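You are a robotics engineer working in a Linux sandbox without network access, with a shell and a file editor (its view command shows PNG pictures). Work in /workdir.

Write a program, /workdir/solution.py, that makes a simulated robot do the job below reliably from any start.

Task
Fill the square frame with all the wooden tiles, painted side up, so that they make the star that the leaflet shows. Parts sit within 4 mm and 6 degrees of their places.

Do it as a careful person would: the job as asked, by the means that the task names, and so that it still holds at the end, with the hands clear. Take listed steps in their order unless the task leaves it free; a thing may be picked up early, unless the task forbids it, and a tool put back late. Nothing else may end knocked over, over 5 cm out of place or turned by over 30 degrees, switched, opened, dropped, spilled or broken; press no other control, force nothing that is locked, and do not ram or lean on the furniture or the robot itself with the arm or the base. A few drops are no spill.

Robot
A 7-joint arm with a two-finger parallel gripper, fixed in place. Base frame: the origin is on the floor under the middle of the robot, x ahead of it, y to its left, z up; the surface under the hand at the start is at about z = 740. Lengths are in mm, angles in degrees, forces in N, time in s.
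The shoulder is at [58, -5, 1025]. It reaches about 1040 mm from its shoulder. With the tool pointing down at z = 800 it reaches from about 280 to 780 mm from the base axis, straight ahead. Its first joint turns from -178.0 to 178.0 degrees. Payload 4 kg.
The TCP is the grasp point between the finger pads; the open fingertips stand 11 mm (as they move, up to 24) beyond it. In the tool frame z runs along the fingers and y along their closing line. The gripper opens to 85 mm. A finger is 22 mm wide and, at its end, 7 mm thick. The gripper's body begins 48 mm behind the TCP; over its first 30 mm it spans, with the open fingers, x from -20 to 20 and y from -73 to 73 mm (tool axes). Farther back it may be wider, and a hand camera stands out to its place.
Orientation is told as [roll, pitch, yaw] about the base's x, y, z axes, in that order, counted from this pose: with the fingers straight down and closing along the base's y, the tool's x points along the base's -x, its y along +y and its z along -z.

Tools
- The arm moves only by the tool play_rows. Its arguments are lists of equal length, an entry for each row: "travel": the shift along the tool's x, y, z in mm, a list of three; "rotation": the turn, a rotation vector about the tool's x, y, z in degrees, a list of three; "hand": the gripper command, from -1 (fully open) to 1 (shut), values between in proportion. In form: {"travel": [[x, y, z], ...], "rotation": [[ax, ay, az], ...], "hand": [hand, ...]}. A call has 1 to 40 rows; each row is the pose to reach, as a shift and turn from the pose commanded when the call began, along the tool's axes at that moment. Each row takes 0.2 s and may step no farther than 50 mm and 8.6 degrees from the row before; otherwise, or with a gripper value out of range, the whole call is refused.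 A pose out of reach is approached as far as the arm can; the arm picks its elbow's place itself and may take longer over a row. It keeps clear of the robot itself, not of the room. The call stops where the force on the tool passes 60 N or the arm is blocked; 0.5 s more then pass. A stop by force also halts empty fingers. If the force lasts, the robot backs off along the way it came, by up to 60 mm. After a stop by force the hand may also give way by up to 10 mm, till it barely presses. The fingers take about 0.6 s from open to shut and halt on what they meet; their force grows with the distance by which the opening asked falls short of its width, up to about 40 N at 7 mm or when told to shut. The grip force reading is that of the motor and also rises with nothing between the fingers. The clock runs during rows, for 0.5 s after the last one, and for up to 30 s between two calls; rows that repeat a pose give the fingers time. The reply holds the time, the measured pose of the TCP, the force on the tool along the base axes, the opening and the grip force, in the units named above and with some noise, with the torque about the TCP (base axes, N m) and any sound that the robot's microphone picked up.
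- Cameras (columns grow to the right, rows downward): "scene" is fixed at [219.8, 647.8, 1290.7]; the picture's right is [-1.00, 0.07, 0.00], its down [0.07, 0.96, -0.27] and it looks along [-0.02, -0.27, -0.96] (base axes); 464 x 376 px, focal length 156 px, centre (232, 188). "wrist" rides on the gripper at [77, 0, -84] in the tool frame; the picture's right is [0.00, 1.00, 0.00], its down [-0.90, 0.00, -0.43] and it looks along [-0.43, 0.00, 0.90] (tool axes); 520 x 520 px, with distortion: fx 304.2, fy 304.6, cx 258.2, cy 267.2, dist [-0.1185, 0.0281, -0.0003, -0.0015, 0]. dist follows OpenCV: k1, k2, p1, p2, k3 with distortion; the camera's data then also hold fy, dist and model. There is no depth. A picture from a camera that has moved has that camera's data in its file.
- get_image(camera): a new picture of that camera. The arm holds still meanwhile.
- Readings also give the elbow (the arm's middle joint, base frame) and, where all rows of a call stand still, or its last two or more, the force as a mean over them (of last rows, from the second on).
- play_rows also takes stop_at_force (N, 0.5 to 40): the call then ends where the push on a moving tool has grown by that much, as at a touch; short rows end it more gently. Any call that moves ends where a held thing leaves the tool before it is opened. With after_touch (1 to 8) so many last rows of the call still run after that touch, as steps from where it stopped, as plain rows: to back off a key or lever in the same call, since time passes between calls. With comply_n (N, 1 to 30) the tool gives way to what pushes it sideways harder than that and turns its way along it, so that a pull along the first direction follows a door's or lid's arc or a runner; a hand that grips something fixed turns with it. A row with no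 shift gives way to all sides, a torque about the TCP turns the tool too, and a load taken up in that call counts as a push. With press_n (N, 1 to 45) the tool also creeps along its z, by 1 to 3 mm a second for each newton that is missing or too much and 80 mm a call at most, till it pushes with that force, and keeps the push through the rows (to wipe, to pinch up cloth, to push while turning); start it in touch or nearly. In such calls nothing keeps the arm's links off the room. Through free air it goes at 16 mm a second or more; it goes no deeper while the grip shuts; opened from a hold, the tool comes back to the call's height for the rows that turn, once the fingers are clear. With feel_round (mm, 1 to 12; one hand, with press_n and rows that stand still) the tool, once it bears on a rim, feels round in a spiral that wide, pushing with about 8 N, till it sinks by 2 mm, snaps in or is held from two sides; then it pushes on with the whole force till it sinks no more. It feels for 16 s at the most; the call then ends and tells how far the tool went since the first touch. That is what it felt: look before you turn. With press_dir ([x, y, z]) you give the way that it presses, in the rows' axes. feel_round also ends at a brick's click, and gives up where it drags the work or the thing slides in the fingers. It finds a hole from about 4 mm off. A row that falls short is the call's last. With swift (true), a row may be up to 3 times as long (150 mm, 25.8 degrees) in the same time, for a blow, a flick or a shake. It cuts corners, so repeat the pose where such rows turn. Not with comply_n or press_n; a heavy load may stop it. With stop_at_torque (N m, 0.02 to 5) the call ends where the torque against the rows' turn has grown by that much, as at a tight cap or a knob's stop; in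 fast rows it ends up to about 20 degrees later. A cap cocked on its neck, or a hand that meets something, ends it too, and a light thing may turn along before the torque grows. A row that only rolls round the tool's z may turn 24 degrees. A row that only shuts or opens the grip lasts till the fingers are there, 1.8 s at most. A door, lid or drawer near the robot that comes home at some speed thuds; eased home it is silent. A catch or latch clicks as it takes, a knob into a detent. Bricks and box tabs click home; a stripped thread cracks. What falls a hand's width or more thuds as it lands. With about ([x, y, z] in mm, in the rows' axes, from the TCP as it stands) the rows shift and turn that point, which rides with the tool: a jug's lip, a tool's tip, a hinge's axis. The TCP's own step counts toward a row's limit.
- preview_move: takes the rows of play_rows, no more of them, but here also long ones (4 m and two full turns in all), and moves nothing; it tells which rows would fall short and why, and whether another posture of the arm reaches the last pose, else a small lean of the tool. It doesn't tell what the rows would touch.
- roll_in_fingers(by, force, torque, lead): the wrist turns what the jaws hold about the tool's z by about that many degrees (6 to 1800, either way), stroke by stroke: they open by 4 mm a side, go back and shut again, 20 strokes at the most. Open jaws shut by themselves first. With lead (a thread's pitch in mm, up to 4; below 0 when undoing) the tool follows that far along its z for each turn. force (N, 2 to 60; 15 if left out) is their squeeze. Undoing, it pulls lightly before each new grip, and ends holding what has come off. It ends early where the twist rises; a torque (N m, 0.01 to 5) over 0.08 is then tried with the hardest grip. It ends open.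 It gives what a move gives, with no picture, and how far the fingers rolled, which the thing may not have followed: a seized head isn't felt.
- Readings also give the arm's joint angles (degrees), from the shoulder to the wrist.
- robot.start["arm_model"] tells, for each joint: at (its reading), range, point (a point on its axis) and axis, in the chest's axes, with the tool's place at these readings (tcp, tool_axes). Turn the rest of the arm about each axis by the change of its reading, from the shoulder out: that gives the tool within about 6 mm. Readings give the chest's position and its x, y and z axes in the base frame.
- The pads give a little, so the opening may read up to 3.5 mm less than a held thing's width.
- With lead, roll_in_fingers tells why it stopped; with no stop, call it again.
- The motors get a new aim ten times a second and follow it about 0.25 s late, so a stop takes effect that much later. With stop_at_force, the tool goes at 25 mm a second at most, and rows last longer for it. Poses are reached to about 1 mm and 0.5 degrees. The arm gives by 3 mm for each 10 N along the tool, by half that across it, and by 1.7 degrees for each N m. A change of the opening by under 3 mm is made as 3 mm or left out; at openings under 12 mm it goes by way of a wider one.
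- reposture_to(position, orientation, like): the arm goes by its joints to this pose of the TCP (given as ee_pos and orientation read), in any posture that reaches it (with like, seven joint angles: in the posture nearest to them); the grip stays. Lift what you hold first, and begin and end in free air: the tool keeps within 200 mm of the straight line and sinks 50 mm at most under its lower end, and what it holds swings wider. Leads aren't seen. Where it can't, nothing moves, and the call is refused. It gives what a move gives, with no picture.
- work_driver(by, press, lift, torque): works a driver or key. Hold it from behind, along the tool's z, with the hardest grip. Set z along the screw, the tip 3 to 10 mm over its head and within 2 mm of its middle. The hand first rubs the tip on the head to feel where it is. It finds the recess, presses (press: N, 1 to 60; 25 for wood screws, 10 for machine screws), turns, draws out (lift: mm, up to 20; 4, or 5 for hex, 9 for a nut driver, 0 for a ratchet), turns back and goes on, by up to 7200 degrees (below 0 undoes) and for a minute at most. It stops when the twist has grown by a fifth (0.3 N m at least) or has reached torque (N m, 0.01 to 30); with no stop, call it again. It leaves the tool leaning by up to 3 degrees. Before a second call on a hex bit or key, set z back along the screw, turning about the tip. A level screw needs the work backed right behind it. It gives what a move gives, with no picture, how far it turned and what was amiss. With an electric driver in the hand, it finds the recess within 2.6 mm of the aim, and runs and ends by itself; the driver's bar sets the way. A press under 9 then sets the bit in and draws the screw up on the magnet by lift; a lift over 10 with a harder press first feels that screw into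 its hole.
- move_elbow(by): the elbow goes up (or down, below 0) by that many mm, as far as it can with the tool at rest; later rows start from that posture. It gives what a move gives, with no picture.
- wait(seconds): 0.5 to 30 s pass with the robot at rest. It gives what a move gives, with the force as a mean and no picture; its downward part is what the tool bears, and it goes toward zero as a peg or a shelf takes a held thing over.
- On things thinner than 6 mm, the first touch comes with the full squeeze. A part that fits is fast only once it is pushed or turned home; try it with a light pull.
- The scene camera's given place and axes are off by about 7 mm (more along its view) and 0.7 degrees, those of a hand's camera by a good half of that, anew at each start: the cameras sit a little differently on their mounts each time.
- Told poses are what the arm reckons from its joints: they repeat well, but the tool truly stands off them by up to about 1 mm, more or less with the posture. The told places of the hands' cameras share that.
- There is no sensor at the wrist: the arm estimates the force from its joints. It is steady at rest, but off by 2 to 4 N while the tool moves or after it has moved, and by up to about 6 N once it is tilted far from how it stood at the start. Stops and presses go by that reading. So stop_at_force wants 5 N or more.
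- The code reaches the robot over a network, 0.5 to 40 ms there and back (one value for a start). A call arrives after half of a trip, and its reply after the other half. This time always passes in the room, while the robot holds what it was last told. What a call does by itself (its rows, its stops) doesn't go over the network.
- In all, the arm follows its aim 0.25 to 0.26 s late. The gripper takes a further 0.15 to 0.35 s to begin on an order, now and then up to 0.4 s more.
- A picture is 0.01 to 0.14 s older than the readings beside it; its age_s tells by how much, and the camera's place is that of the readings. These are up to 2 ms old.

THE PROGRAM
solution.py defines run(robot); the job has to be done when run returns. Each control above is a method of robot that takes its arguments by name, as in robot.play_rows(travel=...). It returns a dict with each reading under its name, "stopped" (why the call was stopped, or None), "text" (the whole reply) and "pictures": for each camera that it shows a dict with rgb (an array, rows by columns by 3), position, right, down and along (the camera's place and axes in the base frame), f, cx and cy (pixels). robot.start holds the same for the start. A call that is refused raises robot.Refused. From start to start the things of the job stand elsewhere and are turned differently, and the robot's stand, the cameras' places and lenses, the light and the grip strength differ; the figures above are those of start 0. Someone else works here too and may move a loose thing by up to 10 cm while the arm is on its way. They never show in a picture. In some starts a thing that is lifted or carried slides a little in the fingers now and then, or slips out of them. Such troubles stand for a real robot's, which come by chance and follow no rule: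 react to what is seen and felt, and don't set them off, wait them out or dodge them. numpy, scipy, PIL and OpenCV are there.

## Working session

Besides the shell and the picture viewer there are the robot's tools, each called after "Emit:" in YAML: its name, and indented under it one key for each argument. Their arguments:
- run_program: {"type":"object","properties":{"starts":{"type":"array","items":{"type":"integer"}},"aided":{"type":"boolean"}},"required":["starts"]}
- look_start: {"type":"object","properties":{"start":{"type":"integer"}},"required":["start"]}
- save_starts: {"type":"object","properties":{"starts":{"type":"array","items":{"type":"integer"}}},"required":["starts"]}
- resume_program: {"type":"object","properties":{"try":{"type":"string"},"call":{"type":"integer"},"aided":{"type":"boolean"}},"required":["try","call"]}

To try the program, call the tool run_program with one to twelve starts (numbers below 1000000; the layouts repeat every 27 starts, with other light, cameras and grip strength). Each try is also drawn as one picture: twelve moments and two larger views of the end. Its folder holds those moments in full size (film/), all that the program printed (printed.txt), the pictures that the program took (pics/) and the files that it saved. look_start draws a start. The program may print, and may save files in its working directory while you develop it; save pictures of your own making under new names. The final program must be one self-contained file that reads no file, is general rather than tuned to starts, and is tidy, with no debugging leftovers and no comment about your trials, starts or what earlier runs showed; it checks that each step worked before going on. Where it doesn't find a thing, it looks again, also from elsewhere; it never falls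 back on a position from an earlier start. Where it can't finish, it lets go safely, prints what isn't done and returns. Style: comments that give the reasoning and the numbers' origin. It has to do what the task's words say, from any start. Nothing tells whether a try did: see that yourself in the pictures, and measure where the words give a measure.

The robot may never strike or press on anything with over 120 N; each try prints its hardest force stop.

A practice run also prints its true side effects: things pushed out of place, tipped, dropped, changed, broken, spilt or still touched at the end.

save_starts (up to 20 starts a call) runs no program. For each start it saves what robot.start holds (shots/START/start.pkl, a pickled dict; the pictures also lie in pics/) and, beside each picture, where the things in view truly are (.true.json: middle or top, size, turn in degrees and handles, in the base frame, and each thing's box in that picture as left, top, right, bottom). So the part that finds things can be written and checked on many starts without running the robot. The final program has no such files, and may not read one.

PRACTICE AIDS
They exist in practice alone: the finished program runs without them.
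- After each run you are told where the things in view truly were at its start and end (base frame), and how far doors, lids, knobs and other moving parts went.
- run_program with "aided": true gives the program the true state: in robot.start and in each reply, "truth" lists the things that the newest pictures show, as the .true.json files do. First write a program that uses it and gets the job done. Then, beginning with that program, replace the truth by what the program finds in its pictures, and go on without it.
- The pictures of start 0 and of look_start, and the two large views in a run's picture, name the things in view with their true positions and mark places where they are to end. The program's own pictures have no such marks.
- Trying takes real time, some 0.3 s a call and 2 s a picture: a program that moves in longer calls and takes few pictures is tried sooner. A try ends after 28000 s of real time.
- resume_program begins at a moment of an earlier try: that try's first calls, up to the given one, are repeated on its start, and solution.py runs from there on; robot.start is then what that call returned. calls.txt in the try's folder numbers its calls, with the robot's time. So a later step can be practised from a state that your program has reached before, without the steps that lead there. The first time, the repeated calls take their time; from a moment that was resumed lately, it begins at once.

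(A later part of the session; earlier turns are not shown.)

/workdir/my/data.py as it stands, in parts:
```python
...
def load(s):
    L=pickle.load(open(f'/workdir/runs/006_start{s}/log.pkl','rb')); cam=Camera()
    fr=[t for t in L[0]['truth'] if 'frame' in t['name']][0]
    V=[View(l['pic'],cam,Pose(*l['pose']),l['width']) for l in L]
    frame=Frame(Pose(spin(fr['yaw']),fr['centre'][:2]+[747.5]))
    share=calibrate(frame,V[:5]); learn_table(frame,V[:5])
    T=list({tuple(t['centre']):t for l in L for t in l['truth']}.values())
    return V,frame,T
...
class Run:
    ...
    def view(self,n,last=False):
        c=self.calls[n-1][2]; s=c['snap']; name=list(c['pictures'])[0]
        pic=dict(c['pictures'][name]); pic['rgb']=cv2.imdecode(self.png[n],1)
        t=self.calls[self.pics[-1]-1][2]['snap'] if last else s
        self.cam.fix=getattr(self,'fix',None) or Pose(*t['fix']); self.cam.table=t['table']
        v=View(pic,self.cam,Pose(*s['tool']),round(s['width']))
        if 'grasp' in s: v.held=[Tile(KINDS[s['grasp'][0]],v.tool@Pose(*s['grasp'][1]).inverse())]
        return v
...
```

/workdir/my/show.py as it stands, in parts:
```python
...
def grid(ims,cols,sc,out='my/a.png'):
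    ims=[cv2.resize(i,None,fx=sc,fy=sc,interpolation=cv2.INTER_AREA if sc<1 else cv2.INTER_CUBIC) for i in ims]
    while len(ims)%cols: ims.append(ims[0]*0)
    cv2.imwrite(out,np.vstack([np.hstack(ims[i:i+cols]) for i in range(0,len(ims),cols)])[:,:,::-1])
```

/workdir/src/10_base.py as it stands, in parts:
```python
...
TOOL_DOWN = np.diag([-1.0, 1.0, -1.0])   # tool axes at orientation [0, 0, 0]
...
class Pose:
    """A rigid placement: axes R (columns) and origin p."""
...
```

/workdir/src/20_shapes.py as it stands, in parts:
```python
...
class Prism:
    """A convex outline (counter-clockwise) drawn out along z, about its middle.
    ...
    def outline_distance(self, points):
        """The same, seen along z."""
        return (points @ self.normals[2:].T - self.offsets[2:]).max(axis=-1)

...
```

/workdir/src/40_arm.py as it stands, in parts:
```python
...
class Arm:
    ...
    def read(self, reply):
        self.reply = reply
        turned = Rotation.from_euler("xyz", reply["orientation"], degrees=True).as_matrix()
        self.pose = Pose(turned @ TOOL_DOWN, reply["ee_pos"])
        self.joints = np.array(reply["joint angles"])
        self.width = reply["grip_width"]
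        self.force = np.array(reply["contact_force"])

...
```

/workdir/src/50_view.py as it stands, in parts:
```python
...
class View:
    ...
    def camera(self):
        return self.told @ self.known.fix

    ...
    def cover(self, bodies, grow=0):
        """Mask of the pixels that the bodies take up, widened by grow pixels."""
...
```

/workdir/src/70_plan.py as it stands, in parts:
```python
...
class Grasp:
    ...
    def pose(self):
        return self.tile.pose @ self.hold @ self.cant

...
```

Emit:
run_program:
  starts: [219,224,206,207,300,301,302,303,304,305,306,307]

```text
start 219: the program ran to its end; ended at 638 s after 323 calls; force stops 0; side effects: none; picture: runs/023_start219/film.png
truly, at the start (base frame, mm): square tile frame middle [463.0, 441.0, 748.0], turned -46.0 degrees; square tile middle [83.0, 645.0, 764.0], turned 144.0 degrees; square tile middle [349.0, 586.0, 764.0], turned -38.0 degrees; square tile middle [633.0, 69.0, 764.0], turned -54.0 degrees; square tile middle [614.0, 348.0, 764.0], turned 91.0 degrees; triangle tile middle [231.0, 472.0, 764.0], turned -51.0 degrees; triangle tile middle [331.0, 686.0, 748.0], turned 100.0 degrees; triangle tile middle [623.0, 190.0, 764.0], turned 157.0 degrees; triangle tile middle [761.0, 130.0, 764.0], turned 22.0 degrees; diamond tile middle [163.0, 526.0, 766.0], turned -3.0 degrees; diamond tile middle [173.0, 794.0, 756.0], turned 38.0 degrees; diamond tile middle [482.0, 228.0, 766.0], turned -95.0 degrees; diamond tile middle [690.0, 115.0, 766.0], turned -55.0 degrees; diamond tile middle [167.0, 665.0, 769.0], turned -49.0 degrees; diamond tile middle [297.0, 535.0, 769.0], turned -49.0 degrees; diamond tile middle [549.0, 138.0, 769.0], turned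 30.0 degrees
truly, at the end (base frame, mm): square tile frame middle [463.0, 441.0, 748.0], turned -47.0 degrees; square tile middle [465.0, 522.0, 755.0], turned 134.0 degrees; square tile middle [382.0, 444.0, 755.0], turned -47.0 degrees; square tile middle [544.0, 439.0, 755.0], turned -47.0 degrees; square tile middle [461.0, 361.0, 755.0], turned 134.0 degrees; triangle tile middle [507.0, 395.0, 755.0], turned -47.0 degrees; triangle tile middle [417.0, 397.0, 755.0], turned -137.0 degrees; triangle tile middle [419.0, 487.0, 755.0], turned 134.0 degrees; triangle tile middle [509.0, 486.0, 755.0], turned 43.0 degrees; diamond tile middle [504.0, 458.0, 758.0], turned -2.0 degrees; diamond tile middle [422.0, 426.0, 758.0], turned -2.0 degrees; diamond tile middle [447.0, 482.0, 758.0], turned -92.0 degrees; diamond tile middle [479.0, 401.0, 758.0], turned -92.0 degrees; diamond tile middle [481.0, 482.0, 761.0], turned -137.0 degrees; diamond tile middle [424.0, 459.0, 761.0], turned -47.0 degrees; diamond tile middle [446.0, 401.0, 761.0], turned 43.0 degrees
The star is complete.
t 637.8 cpu 66 troubles 0

start 224: the program ran to its end; ended at 750 s after 391 calls; force stops 0; side effects: none; picture: runs/023_start224/film.png
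truly, at the start (base frame, mm): square tile frame middle [434.0, 373.0, 748.0], turned -44.0 degrees; square tile middle [21.0, 602.0, 761.0], turned 76.0 degrees; square tile middle [376.0, 528.0, 757.0], turned -116.0 degrees; square tile middle [621.0, 9.0, 764.0], turned -80.0 degrees; square tile middle [572.0, 287.0, 764.0], turned 31.0 degrees; triangle tile middle [196.0, 437.0, 764.0], turned 50.0 degrees; triangle tile middle [259.0, 596.0, 764.0], turned 136.0 degrees; triangle tile middle [604.0, 146.0, 764.0], turned 45.0 degrees; triangle tile middle [745.0, 121.0, 764.0], turned 45.0 degrees; diamond tile middle [134.0, 507.0, 766.0], turned -51.0 degrees; diamond tile middle [159.0, 724.0, 766.0], turned 86.0 degrees; diamond tile middle [453.0, 155.0, 766.0], turned 73.0 degrees; diamond tile middle [691.0, 57.0, 766.0], turned -60.0 degrees; diamond tile middle [103.0, 635.0, 769.0], turned -55.0 degrees; diamond tile middle [251.0, 493.0, 769.0], turned -49.0 degrees; diamond tile middle [557.0, 97.0, 769.0], turned -40.0 degrees
truly, at the end (base frame, mm): square tile frame middle [434.0, 373.0, 748.0], turned -44.0 degrees; square tile middle [435.0, 292.0, 755.0], turned 46.0 degrees; square tile middle [432.0, 453.0, 755.0], turned -134.0 degrees; square tile middle [514.0, 374.0, 755.0], turned -44.0 degrees; square tile middle [353.0, 371.0, 755.0], turned 46.0 degrees; triangle tile middle [478.0, 419.0, 755.0], turned 46.0 degrees; triangle tile middle [388.0, 417.0, 755.0], turned 136.0 degrees; triangle tile middle [480.0, 328.0, 755.0], turned -44.0 degrees; triangle tile middle [389.0, 327.0, 755.0], turned -134.0 degrees; diamond tile middle [474.0, 390.0, 758.0], turned -179.0 degrees; diamond tile middle [393.0, 355.0, 758.0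], turned 1.0 degrees; diamond tile middle [451.0, 332.0, 758.0], turned 91.0 degrees; diamond tile middle [416.0, 413.0, 758.0], turned -89.0 degrees; diamond tile middle [450.0, 414.0, 761.0], turned -133.0 degrees; diamond tile middle [393.0, 388.0, 761.0], turned -44.0 degrees; diamond tile middle [417.0, 332.0, 761.0], turned 46.0 degrees
The star is complete.
t 749.9 cpu 74 troubles 3 [148 295] the fingers did not close on the white triangle as they should|[226 431] the tile has slipped out|[244 466] the tile has slipped out

start 206: the program ran to its end; ended at 695 s after 367 calls; force stops 0; side effects: none; picture: runs/023_start206/film.png
truly, at the start (base frame, mm): square tile frame middle [352.0, 465.0, 748.0], turned -45.0 degrees; square tile middle [4.0, 673.0, 764.0], turned -49.0 degrees; square tile middle [274.0, 592.0, 758.0], turned -136.0 degrees; square tile middle [535.0, 122.0, 764.0], turned -48.0 degrees; square tile middle [537.0, 317.0, 764.0], turned -151.0 degrees; triangle tile middle [121.0, 502.0, 764.0], turned -93.0 degrees; triangle tile middle [208.0, 715.0, 764.0], turned 94.0 degrees; triangle tile middle [518.0, 235.0, 764.0], turned 44.0 degrees; triangle tile middle [665.0, 249.0, 764.0], turned -48.0 degrees; diamond tile middle [67.0, 606.0, 766.0], turned -52.0 degrees; diamond tile middle [110.0, 773.0, 766.0], turned -47.0 degrees; diamond tile middle [319.0, 246.0, 756.0], turned -73.0 degrees; diamond tile middle [587.0, 174.0, 766.0], turned -48.0 degrees; diamond tile middle [57.0, 723.0, 769.0], turned -51.0 degrees; diamond tile middle [183.0, 589.0, 769.0], turned -51.0 degrees; diamond tile middle [470.0, 187.0, 769.0], turned -41.0 degrees
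truly, at the end (base frame, mm): square tile frame middle [352.0, 465.0, 748.0], turned -45.0 degrees; square tile middle [271.0, 465.0, 755.0], turned -45.0 degrees; square tile middle [352.0, 385.0, 755.0], turned -135.0 degrees; square tile middle [352.0, 546.0, 755.0], turned -45.0 degrees; square tile middle [433.0, 465.0, 755.0], turned -135.0 degrees; triangle tile middle [306.0, 420.0, 755.0], turned -135.0 degrees; triangle tile middle [307.0, 511.0, 755.0], turned 135.0 degrees; triangle tile middle [398.0, 510.0, 755.0], turned 45.0 degrees; triangle tile middle [398.0, 420.0, 755.0], turned -45.0 degrees; diamond tile middle [336.0, 507.0, 758.0], turned -89.0 degrees; diamond tile middle [392.0, 482.0, 758.0], turned 1.0 degrees; diamond tile middle [311.0, 448.0, 758.0], turned 180.0 degrees; diamond tile middle [370.0, 425.0, 758.0], turned -90.0 degrees; diamond tile middle [335.0, 425.0, 761.0], turned -135.0 degrees; diamond tile middle [313.0, 483.0, 761.0], turned -45.0 degrees; diamond tile middle [393.0, 449.0, 761.0], turned -45.0 degrees
The star is complete.
t 694.5 cpu 75 troubles 1 [321 602] the fingers did not close on the red diamond as they should

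start 207: the program ran to its end; ended at 646 s after 335 calls; force stops 0; side effects: none; picture: runs/023_start207/film.png
truly, at the start (base frame, mm): square tile frame middle [330.0, 470.0, 748.0], turned 47.0 degrees; square tile middle [-13.0, 645.0, 764.0], turned -41.0 degrees; square tile middle [251.0, 619.0, 764.0], turned -47.0 degrees; square tile middle [565.0, 90.0, 760.0], turned -12.0 degrees; square tile middle [502.0, 367.0, 764.0], turned -42.0 degrees; triangle tile middle [127.0, 499.0, 764.0], turned -90.0 degrees; triangle tile middle [101.0, 639.0, 764.0], turned 50.0 degrees; triangle tile middle [509.0, 246.0, 764.0], turned 43.0 degrees; triangle tile middle [653.0, 233.0, 764.0], turned -45.0 degrees; diamond tile middle [193.0, 757.0, 759.0], turned -147.0 degrees; diamond tile middle [79.0, 758.0, 766.0], turned -39.0 degrees; diamond tile middle [396.0, 266.0, 766.0], turned -50.0 degrees; diamond tile middle [576.0, 183.0, 766.0], turned -50.0 degrees; diamond tile middle [33.0, 701.0, 769.0], turned -43.0 degrees; diamond tile middle [176.0, 586.0, 769.0], turned -43.0 degrees; diamond tile middle [469.0, 138.0, 769.0], turned 128.0 degrees
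truly, at the end (base frame, mm): square tile frame middle [330.0, 470.0, 748.0], turned 47.0 degrees; square tile middle [327.0, 551.0, 755.0], turned -43.0 degrees; square tile middle [249.0, 467.0, 755.0], turned -43.0 degrees; square tile middle [410.0, 473.0, 755.0], turned -43.0 degrees; square tile middle [333.0, 389.0, 755.0], turned -43.0 degrees; triangle tile middle [286.0, 424.0, 755.0], turned -133.0 degrees; triangle tile middle [373.0, 517.0, 755.0], turned 47.0 degrees; triangle tile middle [377.0, 426.0, 755.0], turned -43.0 degrees; triangle tile middle [283.0, 514.0, 755.0], turned 137.0 degrees; diamond tile middle [290.0, 452.0, 758.0], turned -178.0 degrees; diamond tile middle [369.0, 488.0, 758.0], turned 3.0 degrees; diamond tile middle [348.0, 430.0, 758.0], turned -88.0 degrees; diamond tile middle [311.0, 510.0, 758.0], turned -88.0 degrees; diamond tile middle [345.0, 511.0, 761.0], turned -132.0 degrees; diamond tile middle [289.0, 485.0, 761.0], turned -43.0 degrees; diamond tile middle [315.0, 428.0, 761.0], turned 47.0 degrees
The star is complete.
t 645.9 cpu 72 troubles 0

start 300: the program ran to its end; ended at 646 s after 323 calls; force stops 0; side effects: none; picture: runs/023_start300/film.png
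truly, at the start (base frame, mm): square tile frame middle [463.0, 441.0, 748.0], turned -46.0 degrees; square tile middle [83.0, 645.0, 764.0], turned 144.0 degrees; square tile middle [349.0, 586.0, 764.0], turned -38.0 degrees; square tile middle [633.0, 69.0, 764.0], turned -54.0 degrees; square tile middle [614.0, 348.0, 764.0], turned 91.0 degrees; triangle tile middle [231.0, 472.0, 764.0], turned -51.0 degrees; triangle tile middle [331.0, 686.0, 748.0], turned 100.0 degrees; triangle tile middle [623.0, 190.0, 764.0], turned 157.0 degrees; triangle tile middle [761.0, 130.0, 764.0], turned 22.0 degrees; diamond tile middle [163.0, 526.0, 766.0], turned -3.0 degrees; diamond tile middle [173.0, 794.0, 756.0], turned 38.0 degrees; diamond tile middle [482.0, 228.0, 766.0], turned -95.0 degrees; diamond tile middle [690.0, 115.0, 766.0], turned -55.0 degrees; diamond tile middle [167.0, 665.0, 769.0], turned -49.0 degrees; diamond tile middle [297.0, 535.0, 769.0], turned -49.0 degrees; diamond tile middle [549.0, 138.0, 769.0], turned 30.0 degrees
truly, at the end (base frame, mm): square tile frame middle [463.0, 441.0, 748.0], turned -46.0 degrees; square tile middle [383.0, 443.0, 755.0], turned 133.0 degrees; square tile middle [465.0, 522.0, 755.0], turned -46.0 degrees; square tile middle [462.0, 361.0, 755.0], turned -46.0 degrees; square tile middle [544.0, 439.0, 755.0], turned 134.0 degrees; triangle tile middle [508.0, 395.0, 755.0], turned -46.0 degrees; triangle tile middle [417.0, 397.0, 755.0], turned -136.0 degrees; triangle tile middle [419.0, 487.0, 755.0], turned 133.0 degrees; triangle tile middle [510.0, 485.0, 755.0], turned 43.0 degrees; diamond tile middle [505.0, 457.0, 758.0], turned -2.0 degrees; diamond tile middle [422.0, 425.0, 758.0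], turned -1.0 degrees; diamond tile middle [448.0, 482.0, 758.0], turned -92.0 degrees; diamond tile middle [479.0, 401.0, 758.0], turned -91.0 degrees; diamond tile middle [481.0, 481.0, 761.0], turned -136.0 degrees; diamond tile middle [423.0, 459.0, 761.0], turned -47.0 degrees; diamond tile middle [446.0, 401.0, 761.0], turned 44.0 degrees
The star is complete.
t 646.2 cpu 66 troubles 0

start 301: the program ran to its end; ended at 699 s after 361 calls; force stops 0; side effects: none; picture: runs/023_start301/film.png
truly, at the start (base frame, mm): square tile frame middle [423.0, 465.0, 748.0], turned -45.0 degrees; square tile middle [24.0, 647.0, 764.0], turned -63.0 degrees; square tile middle [298.0, 619.0, 764.0], turned -38.0 degrees; square tile middle [578.0, 120.0, 764.0], turned -52.0 degrees; square tile middle [621.0, 334.0, 764.0], turned -168.0 degrees; triangle tile middle [226.0, 476.0, 764.0], turned -107.0 degrees; triangle tile middle [228.0, 683.0, 764.0], turned 112.0 degrees; triangle tile middle [569.0, 233.0, 764.0], turned 40.0 degrees; triangle tile middle [770.0, 218.0, 756.0], turned 71.0 degrees; diamond tile middle [130.0, 580.0, 766.0], turned -50.0 degrees; diamond tile middle [153.0, 793.0, 766.0], turned -22.0 degrees; diamond tile middle [458.0, 259.0, 766.0], turned -53.0 degrees; diamond tile middle [687.0, 103.0, 756.0], turned 17.0 degrees; diamond tile middle [115.0, 697.0, 769.0], turned -49.0 degrees; diamond tile middle [246.0, 568.0, 769.0], turned -49.0 degrees; diamond tile middle [518.0, 189.0, 769.0], turned -45.0 degrees
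truly, at the end (base frame, mm): square tile frame middle [423.0, 465.0, 748.0], turned -45.0 degrees; square tile middle [504.0, 466.0, 755.0], turned -45.0 degrees; square tile middle [423.0, 546.0, 755.0], turned -45.0 degrees; square tile middle [342.0, 465.0, 755.0], turned -45.0 degrees; square tile middle [424.0, 385.0, 755.0], turned -135.0 degrees; triangle tile middle [379.0, 420.0, 755.0], turned -135.0 degrees; triangle tile middle [378.0, 511.0, 755.0], turned 135.0 degrees; triangle tile middle [469.0, 511.0, 755.0], turned 45.0 degrees; triangle tile middle [469.0, 420.0, 755.0], turned -45.0 degrees; diamond tile middle [441.0, 425.0, 758.0], turned -90.0 degrees; diamond tile middle [464.0, 483.0, 758.0], turned -180.0 degrees; diamond tile middle [407.0, 506.0, 758.0], turned -90.0 degrees; diamond tile middle [383.0, 448.0, 758.0], turned 0.0 degrees; diamond tile middle [408.0, 425.0, 761.0], turned -135.0 degrees; diamond tile middle [464.0, 448.0, 761.0], turned -45.0 degrees; diamond tile middle [440.0, 506.0, 761.0], turned 45.0 degrees
The star is complete.
t 698.5 cpu 70 troubles 0

start 302: the program ran to its end; ended at 763 s after 398 calls; force stops 0; side effects: none; picture: runs/023_start302/film.png
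truly, at the start (base frame, mm): square tile frame middle [325.0, 504.0, 748.0], turned -45.0 degrees; square tile middle [-64.0, 700.0, 764.0], turned 77.0 degrees; square tile middle [181.0, 687.0, 764.0], turned 79.0 degrees; square tile middle [501.0, 131.0, 764.0], turned 177.0 degrees; square tile middle [499.0, 382.0, 764.0], turned -11.0 degrees; triangle tile middle [67.0, 559.0, 764.0], turned 43.0 degrees; triangle tile middle [145.0, 806.0, 748.0], turned 97.0 degrees; triangle tile middle [509.0, 248.0, 764.0], turned -48.0 degrees; triangle tile middle [640.0, 217.0, 764.0], turned 19.0 degrees; diamond tile middle [14.0, 635.0, 766.0], turned -58.0 degrees; diamond tile middle [79.0, 844.0, 766.0], turned -14.0 degrees; diamond tile middle [322.0, 303.0, 764.0], turned 116.0 degrees; diamond tile middle [558.0, 197.0, 766.0], turned -49.0 degrees; diamond tile middle [15.0, 753.0, 769.0], turned -57.0 degrees; diamond tile middle [128.0, 608.0, 769.0], turned -56.0 degrees; diamond tile middle [406.0, 202.0, 769.0], turned -117.0 degrees
truly, at the end (base frame, mm): square tile frame middle [325.0, 504.0, 748.0], turned -44.0 degrees; square tile middle [244.0, 503.0, 755.0], turned 46.0 degrees; square tile middle [406.0, 505.0, 755.0], turned 46.0 degrees; square tile middle [325.0, 424.0, 755.0], turned -135.0 degrees; square tile middle [324.0, 584.0, 755.0], turned -44.0 degrees; triangle tile middle [370.0, 550.0, 755.0], turned 46.0 degrees; triangle tile middle [280.0, 459.0, 755.0], turned -135.0 degrees; triangle tile middle [371.0, 460.0, 755.0], turned -44.0 degrees; triangle tile middle [279.0, 549.0, 755.0], turned 136.0 degrees; diamond tile middle [343.0, 464.0, 758.0], turned -89.0 degrees; diamond tile middle [366.0, 522.0, 758.0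], turned 1.0 degrees; diamond tile middle [284.0, 487.0, 758.0], turned -180.0 degrees; diamond tile middle [308.0, 545.0, 758.0], turned -89.0 degrees; diamond tile middle [308.0, 463.0, 761.0], turned -135.0 degrees; diamond tile middle [285.0, 520.0, 761.0], turned -45.0 degrees; diamond tile middle [342.0, 545.0, 761.0], turned -134.0 degrees
The star is complete.
t 763.0 cpu 76 troubles 4 [70 147] the tile has slipped out|[87 183] the tile has slipped out|[181 349] the fingers did not close on the white triangle as they should|[196 379] the tile has slipped out

start 303: the program ran to its end; ended at 675 s after 350 calls; force stops 0; side effects: none; picture: runs/023_start303/film.png
truly, at the start (base frame, mm): square tile frame middle [458.0, 430.0, 748.0], turned -45.0 degrees; square tile middle [74.0, 619.0, 764.0], turned -152.0 degrees; square tile middle [395.0, 569.0, 764.0], turned -1.0 degrees; square tile middle [637.0, 60.0, 764.0], turned 53.0 degrees; square tile middle [611.0, 342.0, 764.0], turned 95.0 degrees; triangle tile middle [239.0, 455.0, 764.0], turned 173.0 degrees; triangle tile middle [326.0, 709.0, 751.0], turned 151.0 degrees; triangle tile middle [628.0, 185.0, 764.0], turned 45.0 degrees; triangle tile middle [787.0, 149.0, 764.0], turned 140.0 degrees; diamond tile middle [155.0, 532.0, 766.0], turned -104.0 degrees; diamond tile middle [259.0, 746.0, 763.0], turned 18.0 degrees; diamond tile middle [480.0, 208.0, 766.0], turned -11.0 degrees; diamond tile middle [698.0, 125.0, 766.0], turned -48.0 degrees; diamond tile middle [167.0, 665.0, 769.0], turned -49.0 degrees; diamond tile middle [297.0, 535.0, 769.0], turned -49.0 degrees; diamond tile middle [581.0, 137.0, 769.0], turned -40.0 degrees
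truly, at the end (base frame, mm): square tile frame middle [458.0, 430.0, 748.0], turned -45.0 degrees; square tile middle [458.0, 511.0, 755.0], turned -135.0 degrees; square tile middle [539.0, 430.0, 755.0], turned -45.0 degrees; square tile middle [459.0, 350.0, 755.0], turned 45.0 degrees; square tile middle [378.0, 430.0, 755.0], turned 135.0 degrees; triangle tile middle [414.0, 475.0, 755.0], turned 135.0 degrees; triangle tile middle [504.0, 385.0, 755.0], turned -45.0 degrees; triangle tile middle [504.0, 475.0, 755.0], turned 45.0 degrees; triangle tile middle [414.0, 385.0, 755.0], turned -135.0 degrees; diamond tile middle [442.0, 471.0, 758.0], turned -90.0 degrees; diamond tile middle [418.0, 413.0, 758.0], turned 0.0 degrees; diamond tile middle [499.0, 447.0, 758.0], turned 0.0 degrees; diamond tile middle [475.0, 390.0, 758.0], turned -90.0 degrees; diamond tile middle [442.0, 390.0, 761.0], turned -135.0 degrees; diamond tile middle [418.0, 447.0, 761.0], turned -45.0 degrees; diamond tile middle [475.0, 471.0, 761.0], turned 46.0 degrees
The star is complete.
t 675.3 cpu 72 troubles 1 [321 616] the tile has slipped out

start 304: the program ran to its end; ended at 776 s after 397 calls; force stops 0; side effects: none; picture: runs/023_start304/film.png
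truly, at the start (base frame, mm): square tile frame middle [456.0, 434.0, 748.0], turned -51.0 degrees; square tile middle [111.0, 616.0, 764.0], turned -45.0 degrees; square tile middle [380.0, 593.0, 764.0], turned -167.0 degrees; square tile middle [638.0, 81.0, 764.0], turned -52.0 degrees; square tile middle [669.0, 302.0, 764.0], turned -29.0 degrees; triangle tile middle [240.0, 475.0, 764.0], turned 64.0 degrees; triangle tile middle [307.0, 686.0, 764.0], turned -68.0 degrees; triangle tile middle [630.0, 195.0, 764.0], turned 39.0 degrees; triangle tile middle [801.0, 171.0, 764.0], turned -68.0 degrees; diamond tile middle [179.0, 554.0, 766.0], turned -48.0 degrees; diamond tile middle [235.0, 768.0, 762.0], turned -17.0 degrees; diamond tile middle [479.0, 201.0, 765.0], turned 6.0 degrees; diamond tile middle [718.0, 100.0, 766.0], turned 120.0 degrees; diamond tile middle [161.0, 670.0, 769.0], turned -47.0 degrees; diamond tile middle [296.0, 545.0, 769.0], turned -47.0 degrees; diamond tile middle [578.0, 151.0, 769.0], turned -45.0 degrees
truly, at the end (base frame, mm): square tile frame middle [455.0, 433.0, 748.0], turned -51.0 degrees; square tile middle [447.0, 353.0, 755.0], turned -51.0 degrees; square tile middle [376.0, 441.0, 755.0], turned -140.0 degrees; square tile middle [463.0, 514.0, 755.0], turned -51.0 degrees; square tile middle [536.0, 425.0, 755.0], turned -51.0 degrees; triangle tile middle [505.0, 474.0, 755.0], turned 39.0 degrees; triangle tile middle [496.0, 383.0, 755.0], turned -51.0 degrees; triangle tile middle [415.0, 483.0, 755.0], turned 129.0 degrees; triangle tile middle [405.0, 393.0, 755.0], turned -141.0 degrees; diamond tile middle [497.0, 446.0, 758.0], turned -6.0 degrees; diamond tile middle [468.0, 391.0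, 758.0], turned -95.0 degrees; diamond tile middle [413.0, 421.0, 758.0], turned -5.0 degrees; diamond tile middle [442.0, 476.0, 758.0], turned 84.0 degrees; diamond tile middle [476.0, 472.0, 761.0], turned 40.0 degrees; diamond tile middle [493.0, 413.0, 761.0], turned -50.0 degrees; diamond tile middle [434.0, 395.0, 761.0], turned 40.0 degrees
The star is complete.
t 775.5 cpu 74 troubles 5 [52 117] the fingers did not close on the green square as they should|[67 144] the tile has slipped out|[100 208] the tile has slipped out|[167 329] the tile has slipped out|[326 627] the tile has slipped out

start 305: the program ran to its end; ended at 597 s after 313 calls; force stops 0; side effects: none; picture: runs/023_start305/film.png
truly, at the start (base frame, mm): square tile frame middle [434.0, 373.0, 748.0], turned -44.0 degrees; square tile middle [21.0, 602.0, 761.0], turned 76.0 degrees; square tile middle [376.0, 528.0, 757.0], turned -116.0 degrees; square tile middle [621.0, 9.0, 764.0], turned -80.0 degrees; square tile middle [572.0, 287.0, 764.0], turned 31.0 degrees; triangle tile middle [196.0, 437.0, 764.0], turned 50.0 degrees; triangle tile middle [259.0, 596.0, 764.0], turned 136.0 degrees; triangle tile middle [604.0, 146.0, 764.0], turned 45.0 degrees; triangle tile middle [745.0, 121.0, 764.0], turned 45.0 degrees; diamond tile middle [134.0, 507.0, 766.0], turned -51.0 degrees; diamond tile middle [159.0, 724.0, 766.0], turned 86.0 degrees; diamond tile middle [453.0, 155.0, 766.0], turned 73.0 degrees; diamond tile middle [691.0, 57.0, 766.0], turned -60.0 degrees; diamond tile middle [103.0, 635.0, 769.0], turned -55.0 degrees; diamond tile middle [251.0, 493.0, 769.0], turned -49.0 degrees; diamond tile middle [557.0, 97.0, 769.0],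 turned -40.0 degrees
truly, at the end (base frame, mm): square tile frame middle [434.0, 373.0, 748.0], turned -44.0 degrees; square tile middle [436.0, 293.0, 755.0], turned 46.0 degrees; square tile middle [432.0, 454.0, 755.0], turned -134.0 degrees; square tile middle [515.0, 375.0, 755.0], turned -44.0 degrees; square tile middle [353.0, 372.0, 755.0], turned 46.0 degrees; triangle tile middle [478.0, 419.0, 755.0], turned 46.0 degrees; triangle tile middle [388.0, 418.0, 755.0], turned 136.0 degrees; triangle tile middle [480.0, 329.0, 755.0], turned -44.0 degrees; triangle tile middle [390.0, 327.0, 755.0], turned -134.0 degrees; diamond tile middle [452.0, 333.0, 758.0], turned -88.0 degrees; diamond tile middle [474.0, 391.0, 758.0], turned 2.0 degrees; diamond tile middle [417.0, 414.0, 758.0], turned 92.0 degrees; diamond tile middle [394.0, 356.0, 758.0], turned 1.0 degrees; diamond tile middle [418.0, 333.0, 761.0], turned -134.0 degrees; diamond tile middle [394.0, 389.0, 761.0], turned -44.0 degrees; diamond tile middle [450.0, 414.0, 761.0], turned 46.0 degrees
The star is complete.
t 597.0 cpu 65 troubles 0

start 306: the program ran to its end; ended at 662 s after 339 calls; force stops 0; side effects: none; picture: runs/023_start306/film.png
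truly, at the start (base frame, mm): square tile frame middle [291.0, 431.0, 748.0], turned -50.0 degrees; square tile middle [-92.0, 613.0, 759.0], turned 150.0 degrees; square tile middle [194.0, 584.0, 764.0], turned -42.0 degrees; square tile middle [498.0, 8.0, 756.0], turned -46.0 degrees; square tile middle [481.0, 335.0, 764.0], turned -26.0 degrees; triangle tile middle [82.0, 483.0, 764.0], turned 47.0 degrees; triangle tile middle [75.0, 600.0, 764.0], turned 40.0 degrees; triangle tile middle [483.0, 200.0, 764.0], turned 44.0 degrees; triangle tile middle [666.0, 212.0, 748.0], turned -145.0 degrees; diamond tile middle [24.0, 555.0, 766.0], turned -54.0 degrees; diamond tile middle [37.0, 765.0, 764.0], turned -76.0 degrees; diamond tile middle [322.0, 216.0, 766.0], turned -28.0 degrees; diamond tile middle [557.0, 96.0, 766.0], turned -177.0 degrees; diamond tile middle [18.0, 673.0, 769.0], turned -53.0 degrees; diamond tile middle [140.0, 535.0, 769.0], turned -53.0 degrees; diamond tile middle [435.0, 152.0, 769.0], turned -41.0 degrees
truly, at the end (base frame, mm): square tile frame middle [291.0, 431.0, 748.0], turned -50.0 degrees; square tile middle [371.0, 424.0, 755.0], turned 130.0 degrees; square tile middle [297.0, 511.0, 755.0], turned -50.0 degrees; square tile middle [284.0, 351.0, 755.0], turned -50.0 degrees; square tile middle [210.0, 438.0, 755.0], turned -50.0 degrees; triangle tile middle [339.0, 472.0, 755.0], turned 40.0 degrees; triangle tile middle [332.0, 382.0, 755.0], turned -50.0 degrees; triangle tile middle [249.0, 480.0, 755.0], turned 130.0 degrees; triangle tile middle [242.0, 390.0, 755.0], turned -140.0 degrees; diamond tile middle [304.0, 389.0, 758.0], turned -95.0 degrees; diamond tile middle [277.0, 473.0, 758.0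], turned -95.0 degrees; diamond tile middle [333.0, 444.0, 758.0], turned -5.0 degrees; diamond tile middle [249.0, 418.0, 758.0], turned 175.0 degrees; diamond tile middle [311.0, 470.0, 761.0], turned -140.0 degrees; diamond tile middle [329.0, 411.0, 761.0], turned -50.0 degrees; diamond tile middle [271.0, 392.0, 761.0], turned 40.0 degrees
The star is complete.
t 662.2 cpu 71 troubles 0

start 307: the program ran to its end; ended at 813 s after 424 calls; force stops 0; side effects: none; picture: runs/023_start307/film.png
truly, at the start (base frame, mm): square tile frame middle [494.0, 465.0, 748.0], turned -45.0 degrees; square tile middle [99.0, 631.0, 762.0], turned 171.0 degrees; square tile middle [399.0, 607.0, 764.0], turned 147.0 degrees; square tile middle [652.0, 109.0, 764.0], turned -78.0 degrees; square tile middle [708.0, 339.0, 764.0], turned 131.0 degrees; triangle tile middle [333.0, 472.0, 756.0], turned -15.0 degrees; triangle tile middle [318.0, 719.0, 764.0], turned -65.0 degrees; triangle tile middle [670.0, 232.0, 764.0], turned 36.0 degrees; triangle tile middle [784.0, 203.0, 764.0], turned 35.0 degrees; diamond tile middle [153.0, 572.0, 756.0], turned 141.0 degrees; diamond tile middle [243.0, 757.0, 766.0], turned -42.0 degrees; diamond tile middle [476.0, 272.0, 756.0], turned -75.0 degrees; diamond tile middle [730.0, 162.0, 766.0], turned -56.0 degrees; diamond tile middle [184.0, 706.0, 769.0], turned 116.0 degrees; diamond tile middle [332.0, 580.0, 769.0], turned -46.0 degrees; diamond tile middle [616.0, 191.0, 769.0], turned -48.0 degrees
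truly, at the end (base frame, mm): square tile frame middle [494.0, 465.0, 748.0], turned -45.0 degrees; square tile middle [574.0, 464.0, 755.0], turned 135.0 degrees; square tile middle [493.0, 384.0, 755.0], turned 135.0 degrees; square tile middle [413.0, 465.0, 755.0], turned -45.0 degrees; square tile middle [494.0, 545.0, 755.0], turned 135.0 degrees; triangle tile middle [448.0, 421.0, 755.0], turned -135.0 degrees; triangle tile middle [539.0, 419.0, 755.0], turned -45.0 degrees; triangle tile middle [539.0, 510.0, 755.0], turned 45.0 degrees; triangle tile middle [449.0, 511.0, 755.0], turned 135.0 degrees; diamond tile middle [453.0, 449.0, 758.0], turned 180.0 degrees; diamond tile middle [478.0, 506.0, 758.0], turned -90.0 degrees; diamond tile middle [534.0, 481.0, 758.0], turned 0.0 degrees; diamond tile middle [510.0, 424.0, 758.0], turned -90.0 degrees; diamond tile middle [511.0, 506.0, 761.0], turned 45.0 degrees; diamond tile middle [454.0, 482.0, 761.0], turned -45.0 degrees; diamond tile middle [477.0, 425.0, 761.0], turned -135.0 degrees
The star is complete.
t 813.1 cpu 83 troubles 0
```

```bash
cd /workdir && ls runs/023_start300 && cat runs/023_start300/printed.txt | head -5 | cut -c1-300; for d in runs/023_start224 runs/023_start206 runs/023_start302 runs/023_start304 runs/022_start216 runs/022_start223; do echo "== $d"; grep -B4 -A5 "did not close" $d/log.txt | cut -c1-170; done
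```

```text
calls.pkl
calls.txt
film
film.png
log.txt
pics
pics00.pkl
pics01.pkl
pics02.pkl
pics03.pkl
printed.txt
solution.py
The star is complete.
t 646.2 cpu 66 troubles 0 
== runs/023_start224
[141 281]   follow green 0.91 1.00 [ 0.19  0.01  0.   -0.   -0.    0.12]
[141 281] take white triangle [607.5 149.6 764. ] tilt 0 cost 0.0 [-0.  0. -1.] 49.526911934581186
[144 287]   follow white 0.95 0.93 [ 0.26 -0.12  0.    0.    0.   -0.04]
[147 294] width 0.0 32.526911934581186 31.5
[148 295] TROUBLE: the fingers did not close on the white triangle as they should
[156 308] tile? white triangle [682. 129. 762.] 2 share 0.94 area 1071 [678.8 126.8 764. ] 0
[156 308] take white triangle [254.9 599.1 764. ] tilt 0 cost 0.0 [ 0.  0. -1.] 49.526911934581186
[158 313]   follow white 0.94 0.91 [ 0.43  0.18  0.   -0.    0.    0.32]
[161 319] width 32.8 32.526911934581186 38.7
[165 324] held 0.89 0.89 [ 0.37  0.45 -0.01  0.   -0.   -0.2 ] [ 0.45  0.39 -0.12  0.   -0.3  -0.22]
== runs/023_start206
[315 591]   follow red d 0.90 0.99 [ 0.14 -0.6  -0.   -0.   -0.    1.55]
[315 591] take red diamond [470.9 187.3 769.5] tilt 0 cost 0.0 [ 0. -0. -1.] 49.526911934581186
[317 594]   follow red d 0.90 0.99 [ 2.24 -1.12  0.   -0.   -0.    0.35]
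[320 601] width 0.0 32.526911934581186 22.1
[321 602] TROUBLE: the fingers did not close on the red diamond as they should
[329 616] tile? red diamond [534. 147. 762.] 3 share 0.89 area 2007 [534.1 153.6 769.5] 0
[329 616] take red diamond [534.1 153.6 769.5] tilt 0 cost 0.0 [ 0. -0. -1.] 49.526911934581186
[332 623]   follow red d 0.93 0.98 [ 0.22 -0.22  0.   -0.   -0.    0.16]
[335 630] width 32.8 32.526911934581186 27.7
[339 635] held 0.87 0.87 [ 0.37  0.13  0.01  0.   -0.    0.21] [ 0.32  0.13  0.08 -0.   -0.8   0.1 ]
== runs/023_start302
[175 336] fetch: cost 7.2, of it release 0.0, fall 0 32.526911934581186 [ 0.17  0.28 -0.94] [0.21 0.   0.98]
[175 336] take white triangle [144.5 811.1 748. ] tilt 0 cost 7.2 [ 0.17  0.28 -0.94] 38.526911934581186
[177 341]   follow white 0.87 0.68 [ 0.51  0.31  0.    0.   -0.   -0.09]
[180 347] width 0.0 32.526911934581186 32.0
[181 349] TROUBLE: the fingers did not close on the white triangle as they should
[189 363] tile? white triangle [149. 821. 762.] 3 share 0.94 area 957 [140.7 825.5 748. ] 0
[189 363] fetch: cost 6.2, of it release 0.0, fall 0 32.526911934581186 [ 0.2   0.34 -0.92] [0.31 0.   0.95]
[189 363] take white triangle [140.7 825.5 748. ] tilt 0 cost 6.1 [ 0.2   0.34 -0.92] 43.526911934581186
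[192 372]   follow white 0.92 0.73 [ 0.23  0.21  0.    0.   -0.    0.03]
[196 379] TROUBLE: the tile has slipped out
== runs/023_start304
[46 105]   follow green 0.78 0.81 [ 0.26 -0.31  0.   -0.    0.    0.22]
[46 105] take green square [667.6 303.3 764. ] tilt 0 cost 0.0 [-0.  0. -1.] 63.0
[48 109]   follow green 0.95 0.86 [ 0.24 -0.76  0.   -0.   -0.    0.1 ]
[51 115] width 0.0 46.0 35.4
[52 117] TROUBLE: the fingers did not close on the green square as they should
[60 130] tile? green square [699. 232. 762.] 2 share 0.96 area 1898 [698.3 231.9 764. ] 0
[60 130] take green square [698.3 231.9 764. ] tilt 0 cost 0.0 [-0.  0. -1.] 63.0
[62 136]   follow green 0.95 0.86 [-0.18 -0.4   0.   -0.    0.   -0.1 ]
[65 142] width 46.4 46.0 43.8
[67 144] TROUBLE: the tile has slipped out
== runs/022_start216
[124 252]   follow green 0.83 0.90 [-0.03 -0.15  0.   -0.   -0.    0.09]
[124 252] take white triangle [148.7 572.8 764. ] tilt 0 cost 0.0 [ 0.  0. -1.] 49.526911934581186
[126 254]   follow white 0.94 0.86 [ 0.24 -0.7   0.   -0.    0.    0.13]
[129 261] width 0.0 32.526911934581186 20.8
[130 262] TROUBLE: the fingers did not close on the white triangle as they should
[144 288] tile? white triangle [133. 667. 762.] 3 share 0.98 area 1021 [133.7 666.7 764. ] 0
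[144 288] take white triangle [133.7 666.7 764. ] tilt 0 cost 0.0 [ 0.  0. -1.] 49.526911934581186
[146 293]   follow white 0.95 0.86 [-0.42 -0.45  0.   -0.    0.    0.09]
[149 299] width 32.4 32.526911934581186 38.3
[153 304] held 0.92 0.92 [-0.39  0.82 -0.02  0.   -0.    0.07] [-0.23  0.67 -0.4   0.01 -0.85  0.28]
== runs/022_start223
[106 207]   follow green 0.65 1.00 [-0.34  0.16  0.   -0.   -0.    0.83]
[106 207] take white triangle [309.4 681.1 764. ] tilt 0 cost 0.6 [ 0.1   0.04 -0.99] 49.526911934581186
[108 212]   follow white 0.91 1.00 [-0.5  -0.41  0.    0.    0.    0.  ]
[111 218] width 0.0 32.526911934581186 25.8
[112 219] TROUBLE: the fingers did not close on the white triangle as they should
[126 243] tile? white triangle [232. 628. 762.] 3 share 0.96 area 1051 [232.  628.8 764. ] 0
[126 243] take white triangle [634.  197.2 764. ] tilt 0 cost 0.0 [-0.  0. -1.] 49.526911934581186
[128 249]   follow white 0.95 0.96 [-0.28  0.32  0.    0.    0.    0.41]
[131 255] width 32.8 32.526911934581186 33.2
[135 261] held 0.89 0.89 [ 0.02 -0.01 -0.02  0.   -0.   -0.24] [ 0.55 -0.08 -1.1  -0.   -0.3   0.15]
```

```bash
cd /workdir && cat > /tmp/p1.py <<'E'
exec(open('/workdir/my/data.py').read())
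import os
for d in sorted(glob.glob('/workdir/runs/023*')):
    start,calls=pickle.load(open(d+'/calls.pkl','rb'))
    snap=[c[2]['snap'] for c in calls if 'room' in c[2].get('snap',{})][-1]['room']
    table=Prism(snap['table'],40.)
    prev=None; ds=[]; zs=[]
    for name,kw,c in calls:
        if 'ee_pos' not in c: continue
        P=Pose(Rotation.from_euler('xyz',c['orientation'],degrees=True).as_matrix()@TOOL_DOWN,c['ee_pos'])
        if name=='play_rows' and prev is not None and kw['hand'][0]>0.99 and 10<prev[1]<70:
            pts=prev[0](np.array(kw['travel']))
            ds+=list(-table.outline_distance(pts)); zs+=list(pts[:,2])
        prev=(P,c['grip_width'])
    ds=np.array(ds); zs=np.array(zs)
    print(os.path.basename(d),'min inside %.0f'%ds.min(),'rows<40: %d of %d'%((ds<40).sum(),len(ds)),'z max %.0f'%zs.max(),'rows>850: %d'%(zs>850).sum())
E
python3 /tmp/p1.py
```

```text
023_start206 min inside 51 rows<40: 0 of 847 z max 841 rows>850: 0
023_start207 min inside 79 rows<40: 0 of 833 z max 841 rows>850: 0
023_start219 min inside 90 rows<40: 0 of 784 z max 841 rows>850: 0
023_start224 min inside 80 rows<40: 0 of 895 z max 841 rows>850: 0
023_start300 min inside 88 rows<40: 0 of 779 z max 841 rows>850: 0
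023_start301 min inside 73 rows<40: 0 of 873 z max 840 rows>850: 0
023_start302 min inside 81 rows<40: 0 of 870 z max 871 rows>850: 18
023_start303 min inside 88 rows<40: 0 of 847 z max 841 rows>850: 0
023_start304 min inside 77 rows<40: 0 of 943 z max 841 rows>850: 0
023_start305 min inside 85 rows<40: 0 of 812 z max 841 rows>850: 0
023_start306 min inside 47 rows<40: 0 of 836 z max 873 rows>850: 34
023_start307 min inside 54 rows<40: 0 of 975 z max 870 rows>850: 14
```

View /workdir/runs/023_start304/film.png

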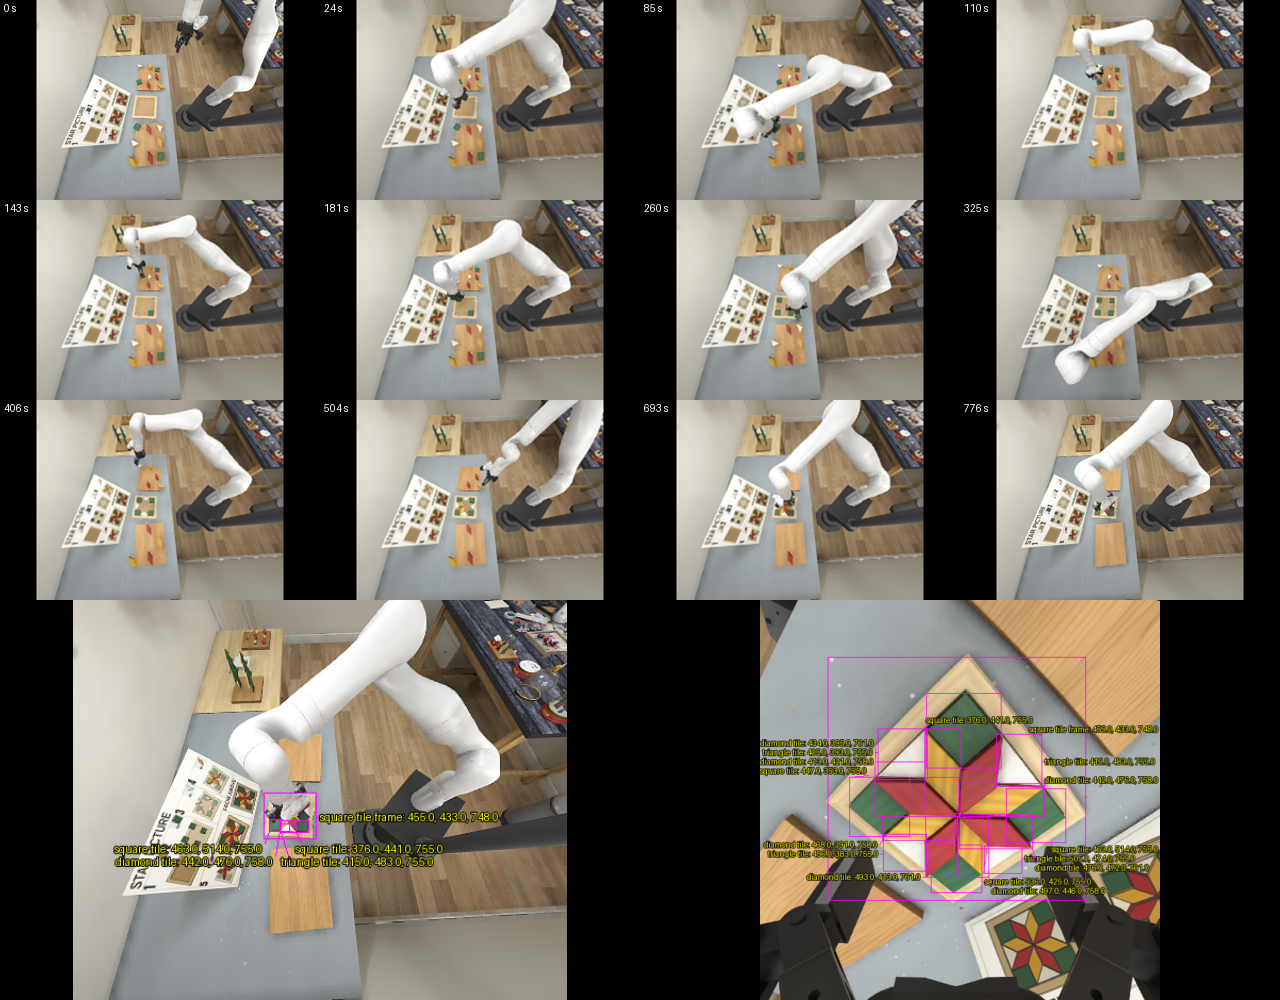

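```bash
cd /workdir && cat > /tmp/c1.py <<'E'
exec(open('/workdir/my/data.py').read())
ims=[]
for s in (300,301,302,304,306,307):
    r=Run('023_start%d'%s); ns=r.pics[-3:]
    room=r.room(ns[-1])
    # view that shows most of the leaflet
    best=max(r.pics[6:16]+ns,key=lambda n:r.view(n).cover([room.leaflet]).sum()*(np.linalg.norm(r.view(n).camera.p[:2]-room.frame.pose.p[:2])<200 and n in ns))
    ims.append(r.view(best).rgb)
grid(ims,3,1.0,'my/a.png')
E
python3 /tmp/c1.py
```

```text
(no output)
```

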